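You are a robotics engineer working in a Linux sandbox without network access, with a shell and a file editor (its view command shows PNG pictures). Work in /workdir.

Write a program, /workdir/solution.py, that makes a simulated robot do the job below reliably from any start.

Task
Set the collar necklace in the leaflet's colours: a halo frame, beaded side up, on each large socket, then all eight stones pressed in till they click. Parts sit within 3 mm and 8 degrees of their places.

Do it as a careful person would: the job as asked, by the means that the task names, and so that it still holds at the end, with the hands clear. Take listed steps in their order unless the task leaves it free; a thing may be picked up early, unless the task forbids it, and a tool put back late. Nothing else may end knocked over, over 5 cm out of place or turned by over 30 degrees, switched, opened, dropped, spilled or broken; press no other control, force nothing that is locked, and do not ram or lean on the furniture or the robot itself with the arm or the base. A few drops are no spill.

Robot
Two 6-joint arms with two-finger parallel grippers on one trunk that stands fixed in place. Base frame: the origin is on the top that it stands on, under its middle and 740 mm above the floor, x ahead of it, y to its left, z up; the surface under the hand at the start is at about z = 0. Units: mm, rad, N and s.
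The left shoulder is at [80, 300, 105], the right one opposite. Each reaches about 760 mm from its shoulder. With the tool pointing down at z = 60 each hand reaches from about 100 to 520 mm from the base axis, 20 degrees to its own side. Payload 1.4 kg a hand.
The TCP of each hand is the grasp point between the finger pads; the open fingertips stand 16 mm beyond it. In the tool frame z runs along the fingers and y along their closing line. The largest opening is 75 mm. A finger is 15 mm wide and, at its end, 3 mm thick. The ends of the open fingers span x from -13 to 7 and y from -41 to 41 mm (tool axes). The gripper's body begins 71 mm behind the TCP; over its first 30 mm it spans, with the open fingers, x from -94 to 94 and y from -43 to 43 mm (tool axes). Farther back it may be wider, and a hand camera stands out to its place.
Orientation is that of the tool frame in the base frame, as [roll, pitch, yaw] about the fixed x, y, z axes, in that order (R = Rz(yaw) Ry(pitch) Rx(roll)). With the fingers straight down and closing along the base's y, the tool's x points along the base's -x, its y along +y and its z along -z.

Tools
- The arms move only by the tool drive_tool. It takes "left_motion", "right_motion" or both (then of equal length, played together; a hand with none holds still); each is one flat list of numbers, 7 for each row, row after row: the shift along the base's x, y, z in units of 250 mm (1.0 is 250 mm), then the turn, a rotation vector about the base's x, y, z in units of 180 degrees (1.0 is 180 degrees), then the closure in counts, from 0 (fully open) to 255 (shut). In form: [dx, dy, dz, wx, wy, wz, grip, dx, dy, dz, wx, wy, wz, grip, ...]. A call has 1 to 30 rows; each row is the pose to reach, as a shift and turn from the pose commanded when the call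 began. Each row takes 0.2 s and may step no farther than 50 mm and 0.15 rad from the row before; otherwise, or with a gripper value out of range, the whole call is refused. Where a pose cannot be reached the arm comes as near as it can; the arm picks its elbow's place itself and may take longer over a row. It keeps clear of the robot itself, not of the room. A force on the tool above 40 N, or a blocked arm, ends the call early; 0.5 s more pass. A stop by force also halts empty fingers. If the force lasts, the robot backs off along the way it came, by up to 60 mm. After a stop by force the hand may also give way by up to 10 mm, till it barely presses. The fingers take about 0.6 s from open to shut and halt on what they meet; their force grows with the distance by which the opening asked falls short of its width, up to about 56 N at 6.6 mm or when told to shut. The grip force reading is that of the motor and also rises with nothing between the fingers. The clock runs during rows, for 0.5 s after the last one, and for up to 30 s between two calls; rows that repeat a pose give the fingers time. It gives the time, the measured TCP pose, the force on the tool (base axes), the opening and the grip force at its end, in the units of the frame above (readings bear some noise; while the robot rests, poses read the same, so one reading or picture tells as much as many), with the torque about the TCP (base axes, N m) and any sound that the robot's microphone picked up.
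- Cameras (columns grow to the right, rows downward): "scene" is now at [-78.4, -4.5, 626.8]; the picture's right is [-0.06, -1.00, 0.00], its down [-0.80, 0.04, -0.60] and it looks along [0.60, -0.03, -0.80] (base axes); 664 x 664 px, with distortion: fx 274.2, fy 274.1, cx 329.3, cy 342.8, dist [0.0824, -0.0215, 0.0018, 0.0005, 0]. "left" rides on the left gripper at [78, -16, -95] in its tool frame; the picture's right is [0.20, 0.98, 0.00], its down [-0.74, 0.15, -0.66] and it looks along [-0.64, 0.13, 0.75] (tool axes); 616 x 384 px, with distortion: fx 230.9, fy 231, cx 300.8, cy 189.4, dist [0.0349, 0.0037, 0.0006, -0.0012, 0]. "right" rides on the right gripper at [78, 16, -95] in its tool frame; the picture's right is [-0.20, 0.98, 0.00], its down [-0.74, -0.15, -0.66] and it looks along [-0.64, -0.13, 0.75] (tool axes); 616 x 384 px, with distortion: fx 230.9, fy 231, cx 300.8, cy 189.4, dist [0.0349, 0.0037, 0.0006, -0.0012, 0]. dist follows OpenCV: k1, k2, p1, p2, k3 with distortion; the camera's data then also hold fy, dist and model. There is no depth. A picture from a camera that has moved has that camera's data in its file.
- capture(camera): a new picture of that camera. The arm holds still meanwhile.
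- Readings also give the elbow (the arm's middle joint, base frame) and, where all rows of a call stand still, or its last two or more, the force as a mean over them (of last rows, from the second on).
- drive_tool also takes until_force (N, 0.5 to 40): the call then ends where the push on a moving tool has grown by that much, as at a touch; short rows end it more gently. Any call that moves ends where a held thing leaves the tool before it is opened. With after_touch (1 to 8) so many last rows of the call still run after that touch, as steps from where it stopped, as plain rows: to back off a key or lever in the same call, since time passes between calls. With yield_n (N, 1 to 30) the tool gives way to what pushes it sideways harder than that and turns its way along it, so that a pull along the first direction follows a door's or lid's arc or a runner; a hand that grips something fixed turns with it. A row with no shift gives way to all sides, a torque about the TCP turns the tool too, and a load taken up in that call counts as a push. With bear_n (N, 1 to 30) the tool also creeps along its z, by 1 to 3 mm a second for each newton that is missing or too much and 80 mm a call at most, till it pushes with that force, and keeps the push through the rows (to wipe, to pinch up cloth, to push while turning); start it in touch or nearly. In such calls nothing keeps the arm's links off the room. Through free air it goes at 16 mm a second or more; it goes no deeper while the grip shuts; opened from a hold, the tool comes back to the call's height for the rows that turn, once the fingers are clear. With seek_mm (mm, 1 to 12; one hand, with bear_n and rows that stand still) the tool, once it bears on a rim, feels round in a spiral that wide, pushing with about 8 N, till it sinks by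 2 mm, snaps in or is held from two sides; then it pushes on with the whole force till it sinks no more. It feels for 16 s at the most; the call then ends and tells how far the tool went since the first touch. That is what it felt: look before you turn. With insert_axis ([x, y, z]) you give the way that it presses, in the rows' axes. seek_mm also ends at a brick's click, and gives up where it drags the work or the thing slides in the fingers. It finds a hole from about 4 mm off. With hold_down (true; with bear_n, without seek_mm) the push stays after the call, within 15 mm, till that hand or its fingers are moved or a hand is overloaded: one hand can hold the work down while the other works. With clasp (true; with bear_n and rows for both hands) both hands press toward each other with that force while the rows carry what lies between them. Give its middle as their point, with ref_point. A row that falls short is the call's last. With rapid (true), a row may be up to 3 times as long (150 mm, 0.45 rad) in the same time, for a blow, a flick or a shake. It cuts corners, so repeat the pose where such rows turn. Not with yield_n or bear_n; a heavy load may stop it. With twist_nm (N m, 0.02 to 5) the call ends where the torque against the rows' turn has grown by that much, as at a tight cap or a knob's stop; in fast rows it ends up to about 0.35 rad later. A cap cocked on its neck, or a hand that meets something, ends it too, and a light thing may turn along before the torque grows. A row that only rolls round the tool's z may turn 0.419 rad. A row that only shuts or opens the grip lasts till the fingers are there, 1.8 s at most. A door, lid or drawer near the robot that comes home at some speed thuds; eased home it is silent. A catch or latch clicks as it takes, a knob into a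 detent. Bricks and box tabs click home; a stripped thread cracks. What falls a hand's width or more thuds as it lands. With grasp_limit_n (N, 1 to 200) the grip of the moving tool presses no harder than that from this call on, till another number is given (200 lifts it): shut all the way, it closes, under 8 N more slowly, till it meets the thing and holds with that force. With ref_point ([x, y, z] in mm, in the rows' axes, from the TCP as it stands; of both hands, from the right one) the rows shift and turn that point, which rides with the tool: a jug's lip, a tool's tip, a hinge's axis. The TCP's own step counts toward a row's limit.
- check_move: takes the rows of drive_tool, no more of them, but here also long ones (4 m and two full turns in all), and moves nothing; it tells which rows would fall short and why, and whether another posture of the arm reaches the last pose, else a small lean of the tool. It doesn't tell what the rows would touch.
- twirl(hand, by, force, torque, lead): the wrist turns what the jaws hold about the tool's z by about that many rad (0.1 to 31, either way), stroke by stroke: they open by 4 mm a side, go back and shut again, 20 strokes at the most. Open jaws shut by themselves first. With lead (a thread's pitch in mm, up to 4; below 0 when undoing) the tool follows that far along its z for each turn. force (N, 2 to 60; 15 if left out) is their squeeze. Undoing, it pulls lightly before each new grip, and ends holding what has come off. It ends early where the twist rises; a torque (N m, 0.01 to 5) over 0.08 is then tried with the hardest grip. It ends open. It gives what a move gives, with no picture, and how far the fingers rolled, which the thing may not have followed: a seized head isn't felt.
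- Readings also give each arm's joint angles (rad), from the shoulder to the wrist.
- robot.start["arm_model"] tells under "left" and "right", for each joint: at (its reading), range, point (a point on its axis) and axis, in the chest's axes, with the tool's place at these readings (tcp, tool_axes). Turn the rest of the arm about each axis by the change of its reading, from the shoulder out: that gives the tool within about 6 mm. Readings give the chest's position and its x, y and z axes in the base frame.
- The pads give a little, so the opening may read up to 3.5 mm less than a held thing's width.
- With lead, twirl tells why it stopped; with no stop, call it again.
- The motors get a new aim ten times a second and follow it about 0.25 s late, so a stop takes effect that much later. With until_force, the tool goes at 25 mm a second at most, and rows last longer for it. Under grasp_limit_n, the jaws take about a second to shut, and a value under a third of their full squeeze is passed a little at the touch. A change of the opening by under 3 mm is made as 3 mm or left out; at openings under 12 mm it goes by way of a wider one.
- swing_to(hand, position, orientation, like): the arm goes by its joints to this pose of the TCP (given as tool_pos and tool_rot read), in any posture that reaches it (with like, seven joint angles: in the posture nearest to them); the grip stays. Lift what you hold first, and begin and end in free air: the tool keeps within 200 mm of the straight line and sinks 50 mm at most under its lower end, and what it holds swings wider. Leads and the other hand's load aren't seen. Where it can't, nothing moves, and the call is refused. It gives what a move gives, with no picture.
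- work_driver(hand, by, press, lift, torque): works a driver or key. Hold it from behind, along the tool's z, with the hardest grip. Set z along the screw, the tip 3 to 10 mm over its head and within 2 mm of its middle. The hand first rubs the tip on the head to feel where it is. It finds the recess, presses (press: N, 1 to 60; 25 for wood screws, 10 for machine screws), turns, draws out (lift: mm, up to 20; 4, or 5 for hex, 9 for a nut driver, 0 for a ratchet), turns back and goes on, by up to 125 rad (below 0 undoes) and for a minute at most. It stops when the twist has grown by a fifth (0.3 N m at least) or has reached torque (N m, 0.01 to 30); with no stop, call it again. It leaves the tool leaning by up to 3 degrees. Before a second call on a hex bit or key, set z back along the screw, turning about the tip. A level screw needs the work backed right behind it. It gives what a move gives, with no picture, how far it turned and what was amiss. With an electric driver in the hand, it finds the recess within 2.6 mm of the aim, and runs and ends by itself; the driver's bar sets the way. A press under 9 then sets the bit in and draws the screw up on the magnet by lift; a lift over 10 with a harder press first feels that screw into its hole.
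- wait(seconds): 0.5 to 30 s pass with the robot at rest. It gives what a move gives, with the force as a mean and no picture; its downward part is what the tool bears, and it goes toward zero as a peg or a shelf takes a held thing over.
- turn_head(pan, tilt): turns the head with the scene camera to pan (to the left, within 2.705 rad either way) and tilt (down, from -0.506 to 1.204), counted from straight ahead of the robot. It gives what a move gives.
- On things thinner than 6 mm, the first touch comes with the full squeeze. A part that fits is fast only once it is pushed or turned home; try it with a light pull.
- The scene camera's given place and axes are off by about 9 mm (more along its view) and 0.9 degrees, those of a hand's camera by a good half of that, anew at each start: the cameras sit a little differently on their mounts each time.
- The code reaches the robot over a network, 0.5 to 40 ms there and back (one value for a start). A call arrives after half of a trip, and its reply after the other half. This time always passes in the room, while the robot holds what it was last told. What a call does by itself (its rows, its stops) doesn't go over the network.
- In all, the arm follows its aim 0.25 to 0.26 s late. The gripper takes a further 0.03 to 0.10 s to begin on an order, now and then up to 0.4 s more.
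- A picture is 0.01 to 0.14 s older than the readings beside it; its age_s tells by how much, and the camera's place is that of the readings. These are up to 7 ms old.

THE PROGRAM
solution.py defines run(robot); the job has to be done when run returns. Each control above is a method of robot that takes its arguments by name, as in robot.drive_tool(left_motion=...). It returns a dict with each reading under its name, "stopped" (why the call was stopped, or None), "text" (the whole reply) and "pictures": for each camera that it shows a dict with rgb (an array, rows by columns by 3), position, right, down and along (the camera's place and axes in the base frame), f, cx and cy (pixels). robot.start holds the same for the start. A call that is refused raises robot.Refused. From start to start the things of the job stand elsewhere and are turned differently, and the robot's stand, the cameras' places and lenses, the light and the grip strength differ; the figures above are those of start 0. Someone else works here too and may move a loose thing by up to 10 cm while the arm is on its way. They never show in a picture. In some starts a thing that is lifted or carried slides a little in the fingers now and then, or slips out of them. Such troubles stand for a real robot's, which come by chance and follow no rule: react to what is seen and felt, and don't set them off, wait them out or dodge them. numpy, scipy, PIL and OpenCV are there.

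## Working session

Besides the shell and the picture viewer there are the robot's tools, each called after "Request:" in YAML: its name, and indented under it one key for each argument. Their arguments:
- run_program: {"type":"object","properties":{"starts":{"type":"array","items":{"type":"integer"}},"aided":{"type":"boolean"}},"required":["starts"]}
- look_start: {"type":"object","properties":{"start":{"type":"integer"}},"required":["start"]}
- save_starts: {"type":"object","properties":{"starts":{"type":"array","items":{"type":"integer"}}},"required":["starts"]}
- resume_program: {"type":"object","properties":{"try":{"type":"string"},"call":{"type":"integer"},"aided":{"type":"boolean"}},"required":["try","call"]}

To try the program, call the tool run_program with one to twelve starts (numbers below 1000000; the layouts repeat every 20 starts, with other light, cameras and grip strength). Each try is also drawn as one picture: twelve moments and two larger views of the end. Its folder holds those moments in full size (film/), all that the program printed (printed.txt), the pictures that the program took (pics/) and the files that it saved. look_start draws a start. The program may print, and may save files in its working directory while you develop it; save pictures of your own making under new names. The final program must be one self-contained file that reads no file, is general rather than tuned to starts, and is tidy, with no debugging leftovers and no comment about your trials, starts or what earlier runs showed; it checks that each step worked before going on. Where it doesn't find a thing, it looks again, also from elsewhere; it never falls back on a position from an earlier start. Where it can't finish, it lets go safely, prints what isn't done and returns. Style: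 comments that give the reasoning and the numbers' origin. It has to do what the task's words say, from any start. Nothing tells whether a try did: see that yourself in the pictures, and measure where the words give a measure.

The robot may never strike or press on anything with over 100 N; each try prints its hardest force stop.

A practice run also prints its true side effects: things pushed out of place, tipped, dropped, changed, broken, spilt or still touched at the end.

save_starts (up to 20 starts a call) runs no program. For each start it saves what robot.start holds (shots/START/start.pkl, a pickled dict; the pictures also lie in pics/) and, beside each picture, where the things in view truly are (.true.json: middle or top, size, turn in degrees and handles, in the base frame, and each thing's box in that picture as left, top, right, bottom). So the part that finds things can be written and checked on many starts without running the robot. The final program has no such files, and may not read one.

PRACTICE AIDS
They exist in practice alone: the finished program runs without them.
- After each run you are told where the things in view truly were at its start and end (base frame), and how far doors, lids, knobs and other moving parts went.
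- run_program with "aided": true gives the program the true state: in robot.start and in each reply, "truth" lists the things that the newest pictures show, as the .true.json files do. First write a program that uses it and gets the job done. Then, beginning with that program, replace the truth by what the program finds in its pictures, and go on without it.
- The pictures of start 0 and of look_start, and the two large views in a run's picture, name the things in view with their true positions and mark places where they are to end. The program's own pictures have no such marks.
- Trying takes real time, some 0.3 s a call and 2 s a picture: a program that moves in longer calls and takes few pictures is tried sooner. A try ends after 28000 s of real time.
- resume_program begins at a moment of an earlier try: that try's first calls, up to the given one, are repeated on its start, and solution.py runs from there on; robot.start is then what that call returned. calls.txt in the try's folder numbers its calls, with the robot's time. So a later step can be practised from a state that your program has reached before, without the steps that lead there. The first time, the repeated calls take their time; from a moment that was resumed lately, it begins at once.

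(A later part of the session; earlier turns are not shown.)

View /tmp/a.png

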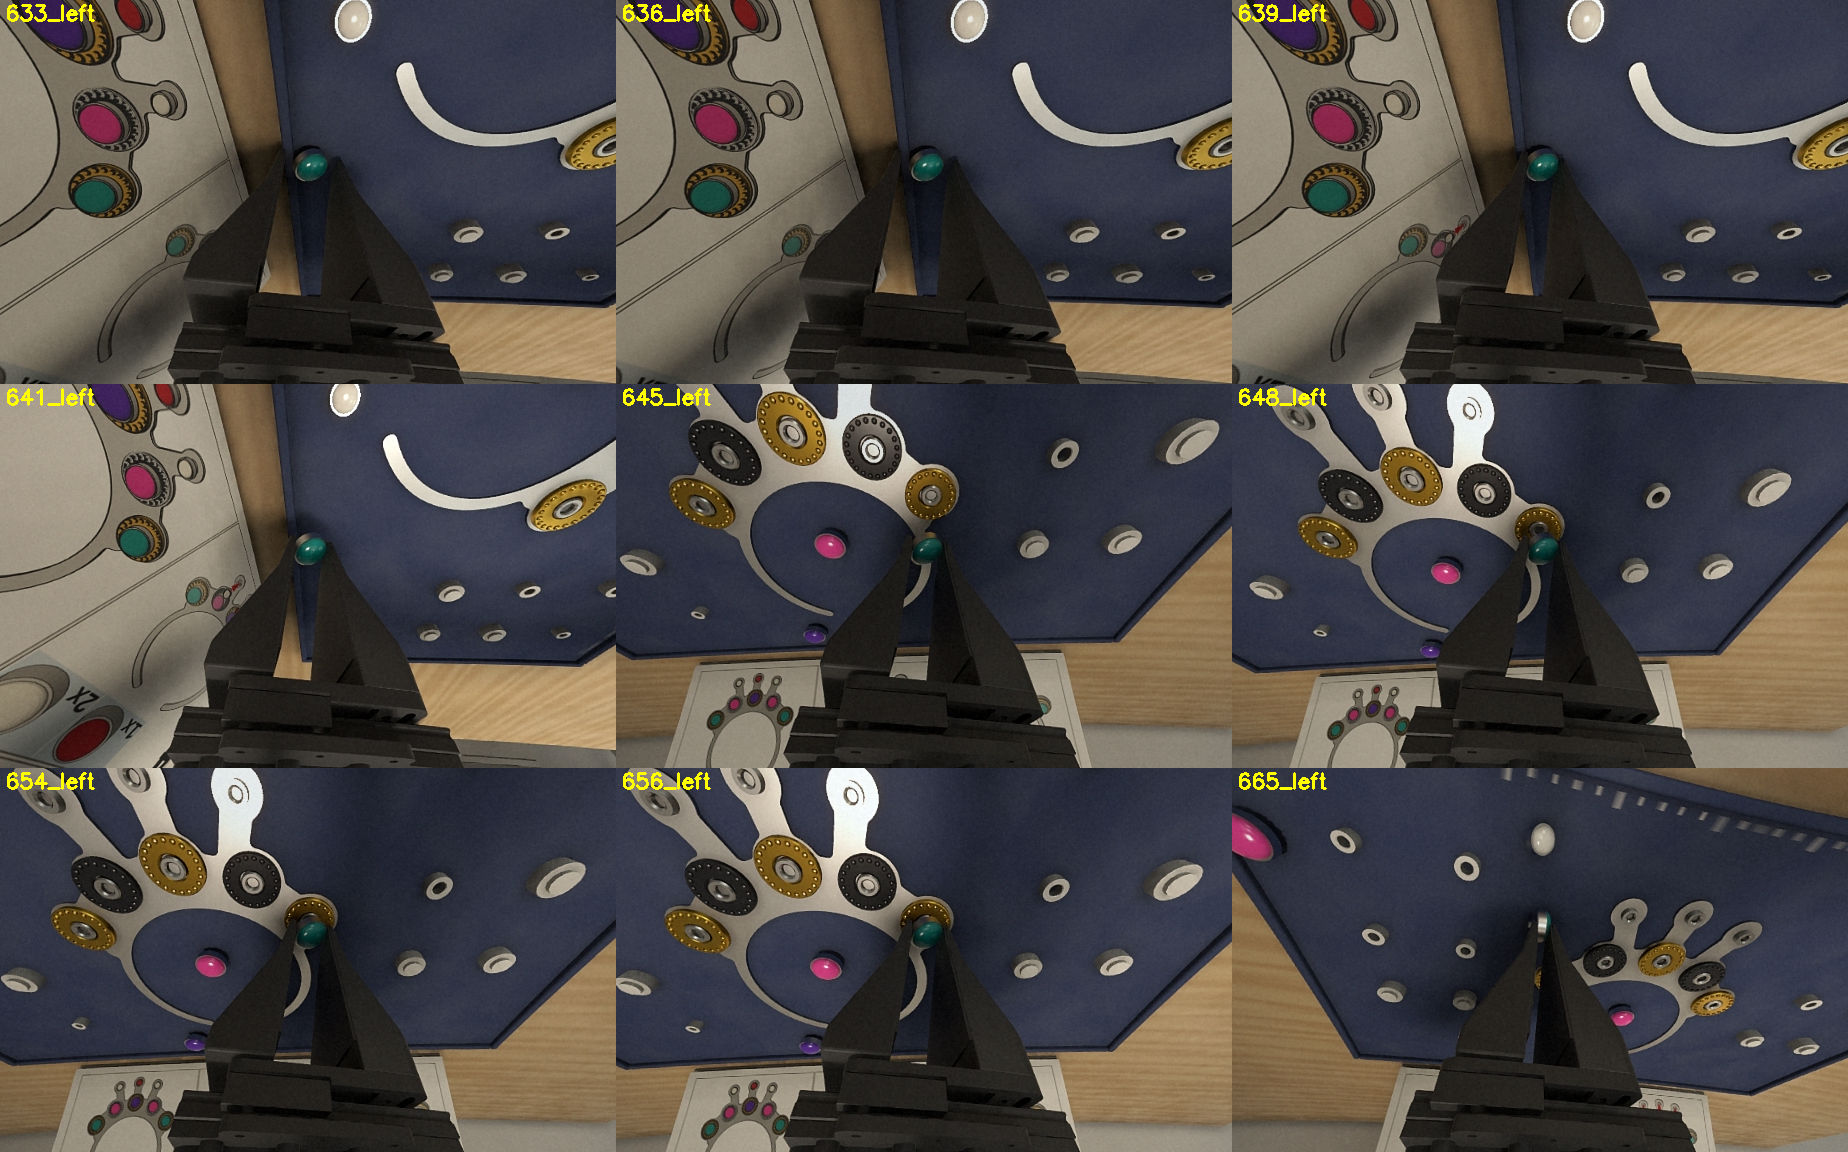

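```bash
cd /workdir && python3 - <<'EOF'
import cv2,glob,numpy as np,json
fs=sorted(glob.glob('runs/056_start511/pics/*_left.png'))[-39:-4]
ims=[]
for f in fs:
    im=cv2.imread(f).astype(float);b,g,r=np.moveaxis(im,-1,0)
    m=cv2.GaussianBlur(((g>r*2+8)&(g>b*.8)).astype(np.float32),(0,0),4)
    # nearest teal blob to the fingers' area
    yy,xx=np.mgrid[:384,:616];m=m*np.exp(-((xx-310)**2+(yy-150)**2)/2/120**2)
    y,x=np.unravel_index(m.argmax(),m.shape)
    c=cv2.getRectSubPix(cv2.imread(f),(80,80),(float(x),float(y)));c=cv2.resize(cv2.convertScaleAbs(c,alpha=1.6),None,fx=3,fy=3,interpolation=cv2.INTER_CUBIC)
    cv2.putText(c,f[-12:-9],(5,20),0,.7,(0,255,255),2);ims.append(c)
cv2.imwrite('/tmp/a.png',np.vstack([np.hstack(ims[i:i+7]) for i in range(0,35,7)]))
EOF
```

```text
(no output)
```

View /tmp/a.png

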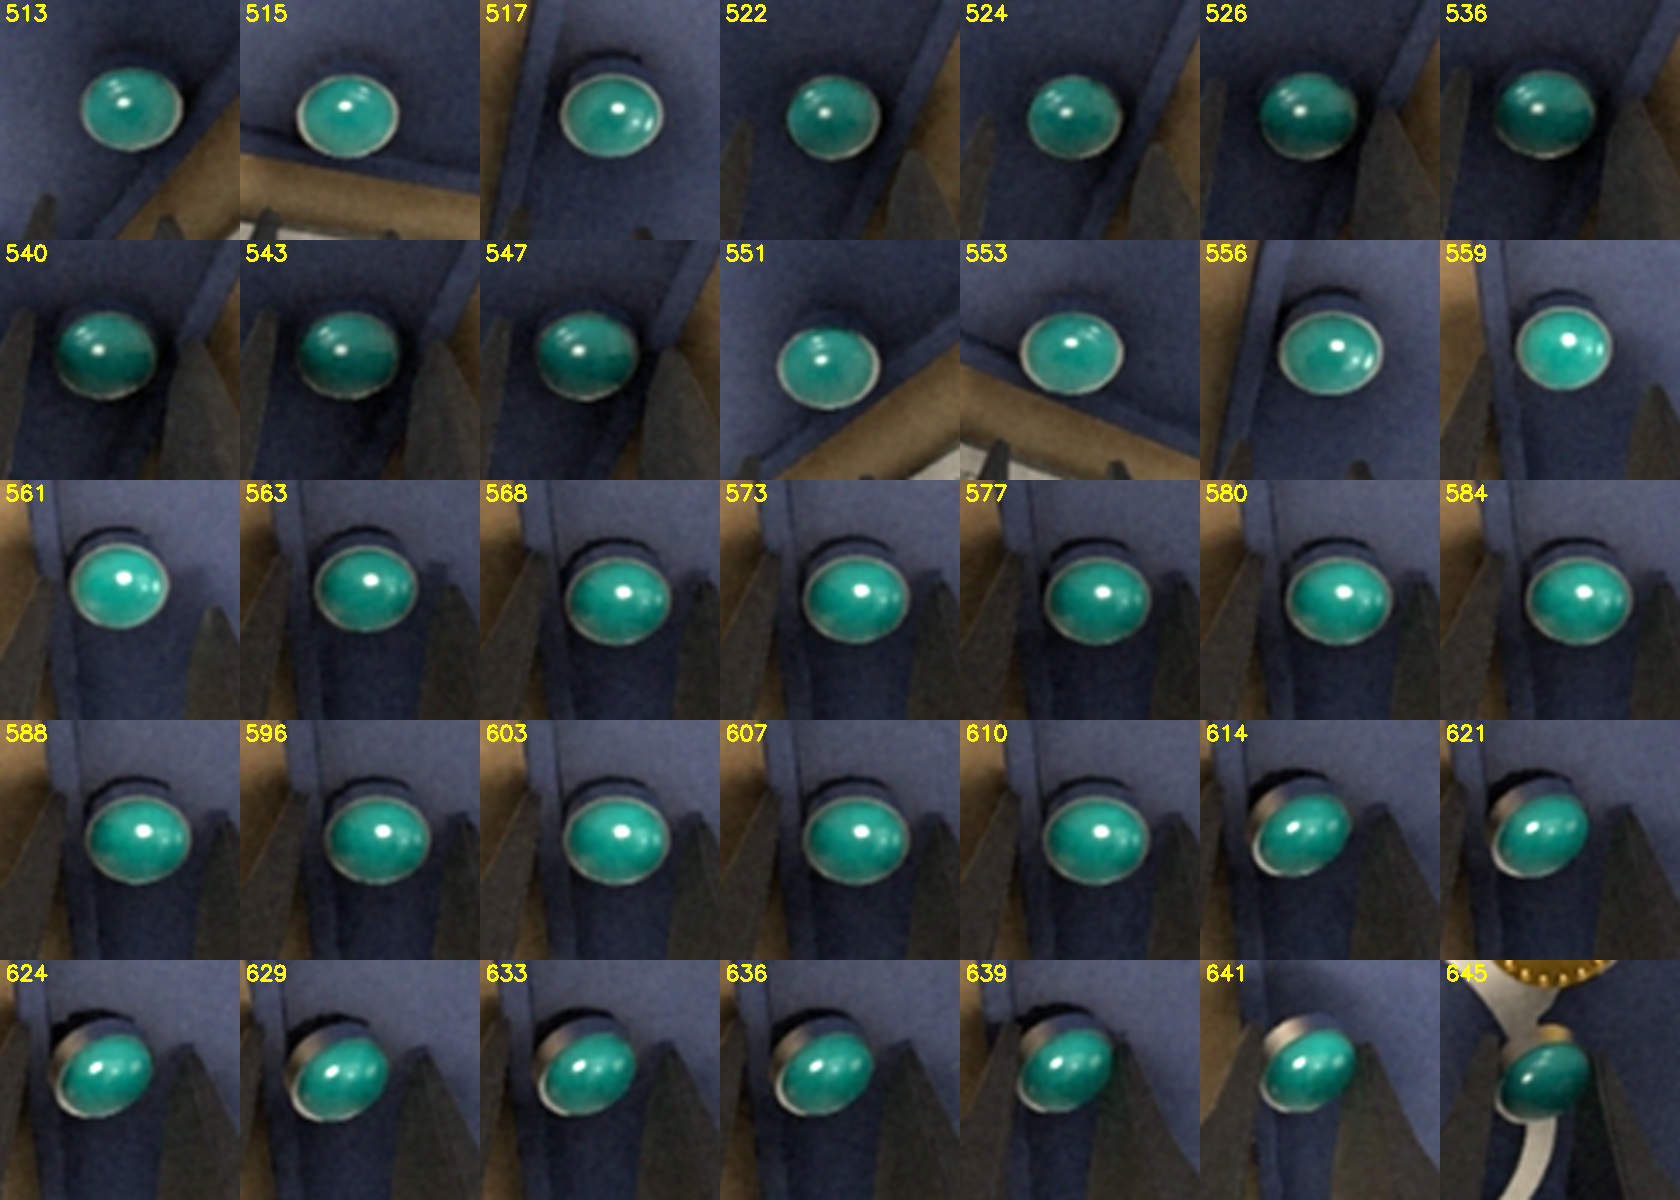

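```bash
cd /workdir && wc -l src/*.py && cat src/30_arm.py
```

```text
    18 src/00_doc.py
   181 src/10_base.py
   154 src/20_model.py
   359 src/30_arm.py
   141 src/40_locate.py
   442 src/45_parts.py
    51 src/47_leaflet.py
    83 src/50_ground.py
   255 src/60_bench.py
   160 src/70_stock.py
   440 src/80_hands.py
   242 src/90_job.py
  2526 total

# -------------------------------------------------------------------- the arms

JOINTS = [0, 1, 3, 4, 5, 6]          # the third of the seven readings is no joint
# Half widths of the joints' friction: a joint stays put till its order is that far ahead.
FRICTION = np.array([0.22, 0.85, 0.25, 0.2, 0.4, 0.3]) * DEG
STIFFNESS = np.array([80, 80, 80, 40, 10, 10]) * 1000.0    # N mm per rad, from pushes on the table
PLAY = 0.17 * DEG                    # half the play between a motor and its link
HELD_BACK = "the robot keeps it off itself"

# What the readings don't tell about an arm; it is learnt from every picture of the board. DOUBT says
# how far each part may be off at first. In sum that makes the 2 to 6 degrees that the fingertips may be off.
OFFSET = slice(0, 6)                 # the joints' zero errors
BASE = slice(6, 12)                  # the twist of the arm's foot against the board, as the head's camera has it
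SLACK = slice(12, 18)                # each link's share of its play
SAG = slice(18, 21)                  # the pitch joints' bend under the hand's weight
WRIST = slice(21, 27)                # the twist of the tool against the wrist
STRAY = slice(27, 33)                # what changes at random with every move
DOUBT = np.r_[np.array([3, 2, 2, 2, 2, 2]) * DEG, 12, 12, 2, [0.5 * DEG] * 3, [0.08 * DEG] * 6, [0.3 * DEG] * 3,
              0.7, 0.7, 1.5, [0.3 * DEG] * 3, [0.06 * DEG] * 6]


class Arm:
    """One arm. Its poses are those of the true tool in the board's frame."""

    def __init__(self, robot, side, board):
        self.robot, self.side = robot, side
        start = robot.start
        model = start["arm_model"][side]
        chest = pose(np.transpose(start["chest axes"]), start["chest position"])
        self.zero = np.array(model["at"])[JOINTS]
        self.limits = np.array(model["range"])[JOINTS]
        self.axes = unit(np.array(model["axis"])[JOINTS] @ chest[:3, :3].T)
        self.pivots = apply(chest, np.array(model["point"])[JOINTS])
        self.home = chest @ pose(Rotation.from_matrix(np.transpose(model["tool_axes"])).as_matrix(), model["tcp"])
        self.forget(board)
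        self.slack = np.zeros(6)
        self.q, self.grip, self.clicks = self.zero, 0, 0
        self.read(start)
        self.order = self.q.copy()       # the motors' aim, counted from the middle of their friction

        view = View(start["pictures"][side])
        self.mount = np.linalg.inv(self.chain(self.q)[0]) @ view.T
        self.body = np.r_[BODY, self.mount[:3, 3] + CAMERA_R * BALL]
        self.mount = fit_mount(view, self.opening, self.mount)

    # -- where it is

    def forget(self, board):
        """Begin to learn afresh, with the board at that pose in the base frame."""
        self.to_board = np.linalg.inv(board)
        self.foot = apply(self.to_board, self.pivots[0]) * [1, 1, 0]
        self.state, self.spread = np.zeros(len(DOUBT)), np.diag(DOUBT ** 2)
        self.state[SLACK.start] = -PLAY

    def chain(self, q):
        """The tool's pose in the base frame by the arm model, its Jacobian and the joints' places."""
        T, axes, pivots = np.eye(4), [], []
        for axis, pivot, angle in zip(self.axes, self.pivots, q - self.zero):
            axes.append(T[:3, :3] @ axis)
            pivots.append(apply(T, pivot))
            turn = rot(axis * angle)
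            T = T @ pose(turn, pivot - turn @ pivot)
        T, axes, pivots = T @ self.home, np.array(axes), np.array(pivots)
        return T, np.r_[np.cross(axes, T[:3, 3] - pivots).T, axes.T], pivots

    def true(self, q, slack=None):
        """The tool's true pose at readings q, and its derivatives by the state and by q."""
        x, slack = self.state, self.slack if slack is None else slack
        T, _, pivots = self.chain(q)
        # The hand's weight bends the three pitch joints by its lever about each.
        hand = (T[:3, 3] + pivots[5]) / 2
        lever = np.cross(hand - pivots[1:4], -UP) @ rot((q[0] - self.zero[0]) * UP) @ self.axes[1] / 300
        T, J, _ = self.chain(q + x[OFFSET] + x[STRAY] + x[SLACK] * slack + np.r_[0, x[SAG] * lever, 0, 0])
        stand = nudge(pose(p=self.foot), x[BASE]) @ pose(p=-self.foot) @ self.to_board
        T, J = stand @ T @ nudge(np.eye(4), x[WRIST]), np.kron(np.eye(2), stand[:3, :3]) @ J
        swing = np.eye(6)
        swing[:3, 3:] = np.cross(np.eye(3), T[:3, 3] - self.foot).T
        return T, np.c_[J, swing, J * slack, J[:, 1:4] * lever, np.kron(np.eye(2), T[:3, :3]), J], J

    @property
    def tool(self):
        return self.true(self.q)[0]

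    @property
    def straining(self):
        """Whether the arm pushes on something: by more than friction explains in its force, or in its lag."""
        return (self.reply[self.side + "_contact_force"][2] > 13
                or (np.abs(self.order - self.q) - FRICTION).max() > 0.8 * DEG)

    @property
    def empty(self):
        """Whether shut fingers hold nothing; the smallest part keeps them 7 mm apart."""
        return self.opening < 4.5

    def listen(self, reply):
        """Count the clicks that the microphone picks up."""
        self.clicks += any(word in str(reply.get("heard")) for word in ("snap", "click"))
        return reply

    def read(self, reply):
        """Take in a reply's readings. The pose is read more finely than the joints, so use both."""
        self.reply = self.listen(reply)
        self.opening = reply[self.side + "_grip_width"]
        q = np.array(reply[self.side + "_joint angles"])[JOINTS]
        T, J, _ = self.chain(q)
        told = pose(Rotation.from_euler("xyz", reply[self.side + "_tool_rot"]).as_matrix(),
                    reply[self.side + "_tool_pos"])
        weight = 1 / np.array([0.2, 0.2, 0.2, 0.001, 0.001, 0.001])
        A = J * weight[:, None]
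        q = q + np.linalg.solve(A.T @ A + np.eye(6) / 0.001 ** 2, A.T @ (gap(told, T) * weight))
        moved, self.q = q - self.q, q
        self.slack = np.clip(self.slack + moved / PLAY, -1, 1)
        # The stray part of a joint's error is drawn anew as the joint moves.
        keep = np.ones(len(DOUBT))
        keep[STRAY] = 0.9 * np.exp(-np.abs(moved) / (2 * DEG))
        self.state *= keep
        self.spread = self.spread * np.outer(keep, keep) + np.diag((1 - keep ** 2) * DOUBT ** 2)

    def doubt(self):
        """Covariance of the tool's pose."""
        H = self.true(self.q)[1]
        return H @ self.spread @ H.T

    @property
    def untaught(self):
        """Whether the tool's place is too unsure to pair edges with their outlines: by over 6 mm."""
        return np.trace(self.doubt()[:3, :3]) > 6 ** 2

    def learn(self, seen, covariance):
        """Kalman update by a picture: the tool's pose and covariance after the fit to its edges."""
        before = self.state.copy()
        for _ in range(3):
            T, H, _ = self.true(self.q)
            prior = H @ self.spread @ H.T
            gain = self.spread @ H.T @ np.linalg.inv(prior)
            self.state = before + gain @ (gap(seen, T) + H @ (self.state - before))
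        self.spread = self.spread - gain @ (prior - covariance) @ gain.T
        self.spread = (self.spread + self.spread.T) / 2

    def solve(self, goal, seed=None):
        """Joint readings that put the tool at goal, or None where they lie out of range."""
        if seed is None:
            # Start from the elbow-up posture, turned towards the goal and rolled to its yaw.
            aim = np.linalg.inv(self.to_board) @ goal
            to_wrist = apply(aim, (-44, 0, -165)) - self.pivots[0]
            bearing = np.arctan2(to_wrist[1], to_wrist[0])
            yaw = np.arctan2(-aim[0, 1], aim[1, 1])
            seed = np.r_[bearing, 0.55, 1.2, 1.4, np.pi / 2, (bearing - yaw + np.pi) % (2 * np.pi) - np.pi]
        q = np.array(seed, float)
        for _ in range(25):
            T, _, J = self.true(q, np.clip(self.slack + (q - self.q) / PLAY, -1, 1))
            step = np.linalg.lstsq(J, gap(goal, T), rcond=None)[0]
            q += step * min(1, 0.5 / max(np.abs(step).max(), 1e-9))
            if np.abs(step).max() < 3e-4:
                return q if self.room(q) > 0 else None
        return None

    def room(self, q):
        """The least way from q to a joint's limit, less what friction takes."""
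        return (np.minimum(q - self.limits[:, 0], self.limits[:, 1] - q) - FRICTION - 0.7 * DEG).min()

    def clearance(self, q):
        """How far the hand truly keeps from the axes of its own foot and upper arm, which are some 40 mm thick.

        The robot's own guard goes by the readings, and these may be 25 mm off.
        """
        T, _, (_, shoulder, elbow, *_) = self.chain(q + self.state[OFFSET])
        axis = np.r_[np.linspace(shoulder * [1, 1, 0], shoulder, 6), np.linspace(shoulder, elbow, 14)]
        return norm(apply(T, self.body)[:, None] - axis).min()

    def hide(self, view, links=5, radius=68):
        """Blank the first so many links in a view. They are up to 100 mm thick, and their place is less sure."""
        T, _, pivots = self.chain(self.q + self.state[OFFSET])
        joints = np.r_[[self.foot], apply(self.to_board, np.r_[pivots[1:5], [T[:3, 3]]])]
        for ends in list(zip(joints, joints[1:]))[:links]:
            view.blank(np.concatenate([end + radius * BALL for end in ends]))

    def capture(self):
        """A view from this hand's camera, posed where the arm believes it to be."""
        view = View(self.listen(self.robot.capture(camera=self.side))["pictures"][self.side])
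        view.T = self.mount
        hide_hand(view, self.opening)
        view.T = self.tool @ self.mount
        return view

    # -- moving

    def rows(self, orders):
        """Joint orders as the robot takes them."""
        origin, rows, turn = self.chain(self.order)[0], [], np.zeros(3)
        for order in orders:
            twist = gap(self.chain(order)[0], origin)
            # The robot goes straight from one rotation vector to the next, so they must not flip at half a turn.
            turn = min((twist[3:], twist[3:] - 2 * np.pi * unit(twist[3:])), key=lambda w: norm(w - turn))
            rows += [*map(float, twist[:3] / 250), *map(float, turn / np.pi), self.grip]
        return {self.side + "_motion": rows}

    def held_back(self, orders):
        """Ask the robot at which of these orders, counted from 1, it would keep the arm off itself."""
        text = self.robot.check_move(**self.rows(orders)).get(f"{self.side} hand would fall short", "")
        return [int(row) for row in re.findall(r"\d+", text.split("(")[0])]

    def send(self, orders, opening=None, **options):
        """Send rows given as joint orders; gives why the robot ended them early, if it did."""
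        if opening is not None:
            self.grip = int(round(255 * (1 - opening / 75)))
        steps = [self.order]
        for order in orders:
            # A row may span 50 mm and 0.15 rad; a longer one is cut up.
            stride = gap(self.chain(order)[0], self.chain(steps[-1])[0])
            count = int(max(norm(stride[:3]) / 42, norm(stride[3:]) / 0.13)) + 1
            steps += list(np.linspace(steps[-1], order, count + 1)[1:])
        for first in range(1, len(steps), 30):
            batch = steps[first:first + 30]
            self.read(self.robot.drive_tool(**self.rows(batch), **options))
            # A row that falls short is the call's last. After that, as after a stop by force or by a
            # blocked arm, the robot counts from where the arm is.
            ended = self.reply["stopped"] or any("out of reach" in key for key in self.reply) and HELD_BACK
            self.order = self.q.copy() if ended else batch[-1]
            if ended:
                return ended
        return None

    def ways(self, path):
        """The way in which each joint turns along a path, or has turned last."""
        way = np.sign(np.diff(np.r_[[self.q], path], axis=0).round(5)) * (np.abs(path - self.q).max(0) > 0.03 * DEG)
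        for i in range(1, len(way)):
            way[i] = np.where(way[i], way[i], way[i - 1])
        return way

    def leading(self, path):
        """The orders that take the joints along path: each is ahead of its joint by the friction."""
        return list(path + self.ways(path) * FRICTION)

    def follow(self, path, opening=None):
        """Take the joints along path, and tell from the readings where the orders stand.

        A joint that moved through free air trails its order by about the friction, so no error can
        pile up, whatever a stop has done to the order. Joints land some 0.2 degrees at random, so a
        short move's lesson is taken only in part.
        """
        first, way, orders = self.q, self.ways(path)[-1], self.leading(path)
        ended = self.send(orders + orders[-1:], opening)
        short = norm(gap(self.chain(path[-1])[0], self.chain(self.q)[0])[:3])
        # Friction and weight leave the tool up to a centimetre short; more than that has another cause.
        if ended not in (None, HELD_BACK) or short >= 15:
            why = ended or "something holds it"
            raise Trouble(f"the {self.side} hand ends {short:.0f} mm short of its goal; {why}")
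        if not ended:
            moved = np.abs(self.q - first)
            lead = np.clip(self.order - self.q, -FRICTION, FRICTION)
            lead = np.where((moved > 0.12 * DEG) & (way != 0), way * FRICTION, lead)
            self.order = self.order + np.where(moved > 2 * DEG, 0.75, 0.45) * (self.q + lead - self.order)

    def line(self, first, last, pace):
        """Joint path that takes the fingertips straight from first to last, softly at both ends."""
        here, goal = self.true(first)[0], self.true(last)[0]
        start, end = apply(here, TIP), apply(goal, TIP)
        length = max(norm(end - start) / pace, norm(gap(goal, here)[3:]) / 0.08, np.abs(last - first).max() / 0.09)
        count = int(np.ceil(length)) + (length > 1)
        path = []
        for share in np.arange(1, count) / count:
            share = 0.6 * share + 0.4 * share * share * (3 - 2 * share)
            # The joints' even way gives the turn, so the wrist never rolls through its limit.
            even = first + share * (last - first)
            T, tip = self.true(even)[0], start + share * (end - start)
            q = self.solve(placed(T[:3, :3], tip), even)
            if q is None:
                # Round the arm's own foot: keep to the joints' way, but at the line's height.
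                q = self.solve(placed(T[:3, :3], np.r_[apply(T, TIP)[:2], tip[2]]), even)
            path.append(even if q is None else q)
        return path + [last]

    def route(self, goals, pace):
        """Joint path through the poses in straight lines, at pace mm a row; None if out of reach."""
        path = [self.q]
        for goal in goals:
            near = norm(gap(goal, self.true(path[-1])[0])[3:]) < 0.3
            end = self.solve(goal, path[-1] if near else None)
            if end is None:
                return None
            path += self.line(path[-1], end, pace)
        return path[1:]

    def move(self, goal, pace=12.0):
        path = self.route([goal], pace)
        if path is None:
            raise Trouble(f"the {self.side} hand can't reach where it should go")
        self.follow(path)

    def rise(self, height, pace):
        """Lift the tool straight up. A joint at its limit is left out, and the tool turns a little instead."""
        path = self.route([shifted(self.tool, height * UP)], pace)
        if path is None:
            free = np.minimum(self.q - self.limits[:, 0], self.limits[:, 1] - self.q) > 6 * DEG
            rows = np.r_[self.levers(TIP), 30 * self.true(self.q)[2][3:]] * free
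            step = np.linalg.lstsq(rows, np.r_[height * UP, 0, 0, 0], rcond=1e-3)[0]
            path = np.linspace(self.q, self.q + step, int(height / pace) + 2)[1:]
        self.follow(path)

    def levers(self, point):
        """How a point of the tool moves with each joint (mm per rad, a column for each)."""
        T, _, J = self.true(self.q)
        return J[:3] + np.cross(J[3:].T, apply(T, point) - T[:3, 3]).T

    def trim(self, point, miss):
        """Shift a point of the tool by a few mm at most.

        Every joint that moves sticks and slips by some 0.3 degrees, so only base, shoulder and
        wrist pitch are used, and only those that have something to do. The steps add up on the
        orders till a stuck joint breaks loose. Near the arm's foot shoulder and wrist move the
        point much the same way; there the elbow stands in for the shoulder.
        """
        levers, step = self.levers(point), np.zeros(6)
        joints = [0, 1, 3] if abs(np.linalg.det(unit(levers.T[[0, 1, 3]]))) > 0.45 else [0, 2, 3]
        step[joints] = np.linalg.solve(levers[:, joints], miss)
        step *= 0.8 * (np.abs(step) * norm(levers.T) > [0.25, 0.4, 0.25, 0.25, 0, 0])
        way = np.sign(step)
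        order = self.order + step + way * np.maximum(0.5 * FRICTION - (self.order - self.q) * way, 0)
        self.send([np.clip(order, self.q - FRICTION - 1.5 * DEG, self.q + FRICTION + 1.5 * DEG)] * 2)

    def lower(self, point, depth):
        """Let the tool sink by the shoulder alone. What stops it is pushed by some 0.7 N for each mm left."""
        order, end = self.order.copy(), self.q[1] + FRICTION[1] - depth / self.levers(point)[2, 1]
        orders = [np.r_[order[0], shoulder, order[2:]] for shoulder in np.linspace(order[1], end, 5)[1:]]
        self.send(orders + orders[-1:])

    def press(self, point, forces):
        """Push straight down at a point of the tool, harder by steps, till something clicks; then ease off."""
        rest, give, clicks = self.q, -self.levers(point)[2] / STIFFNESS, self.clicks
        for force in forces:
            order = rest + force * give + [0, FRICTION[1], 0, 0, 0, 0]
            stopped = self.send([(self.order + order) / 2, order, order])
            note('press',force,self.reply.get('heard'),apply(self.tool,point),self.reply[self.side+'_contact_force'],stopped)  #dbg
            if stopped or self.clicks > clicks:
                break
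        self.relax()

    def relax(self):
        """Stop pushing on whatever the tool has met."""
        self.send([(self.order + self.q) / 2, self.q, self.q])

    def set_fingers(self, opening):
        self.send([self.order] * 4, opening, grasp_limit_n=200)

    def release(self, opening):
        """Ease the squeeze before the fingers open, or the pads may flick the part away."""
        self.send([self.order] * 4, grasp_limit_n=3)
        note('eased',self.opening,self.reply[self.side+'_gripper_force'])  #dbg
        self.send([self.order] * 5, opening)

    def touch(self):
        """Shut the fingers slowly and lightly, so as not to knock the part askew."""
        self.send([self.order] * 8, 0, grasp_limit_n=6)
        note('soft',self.opening)  #dbg

    def squeeze(self):
        self.send([self.order] * 4, 0, grasp_limit_n=200)
```

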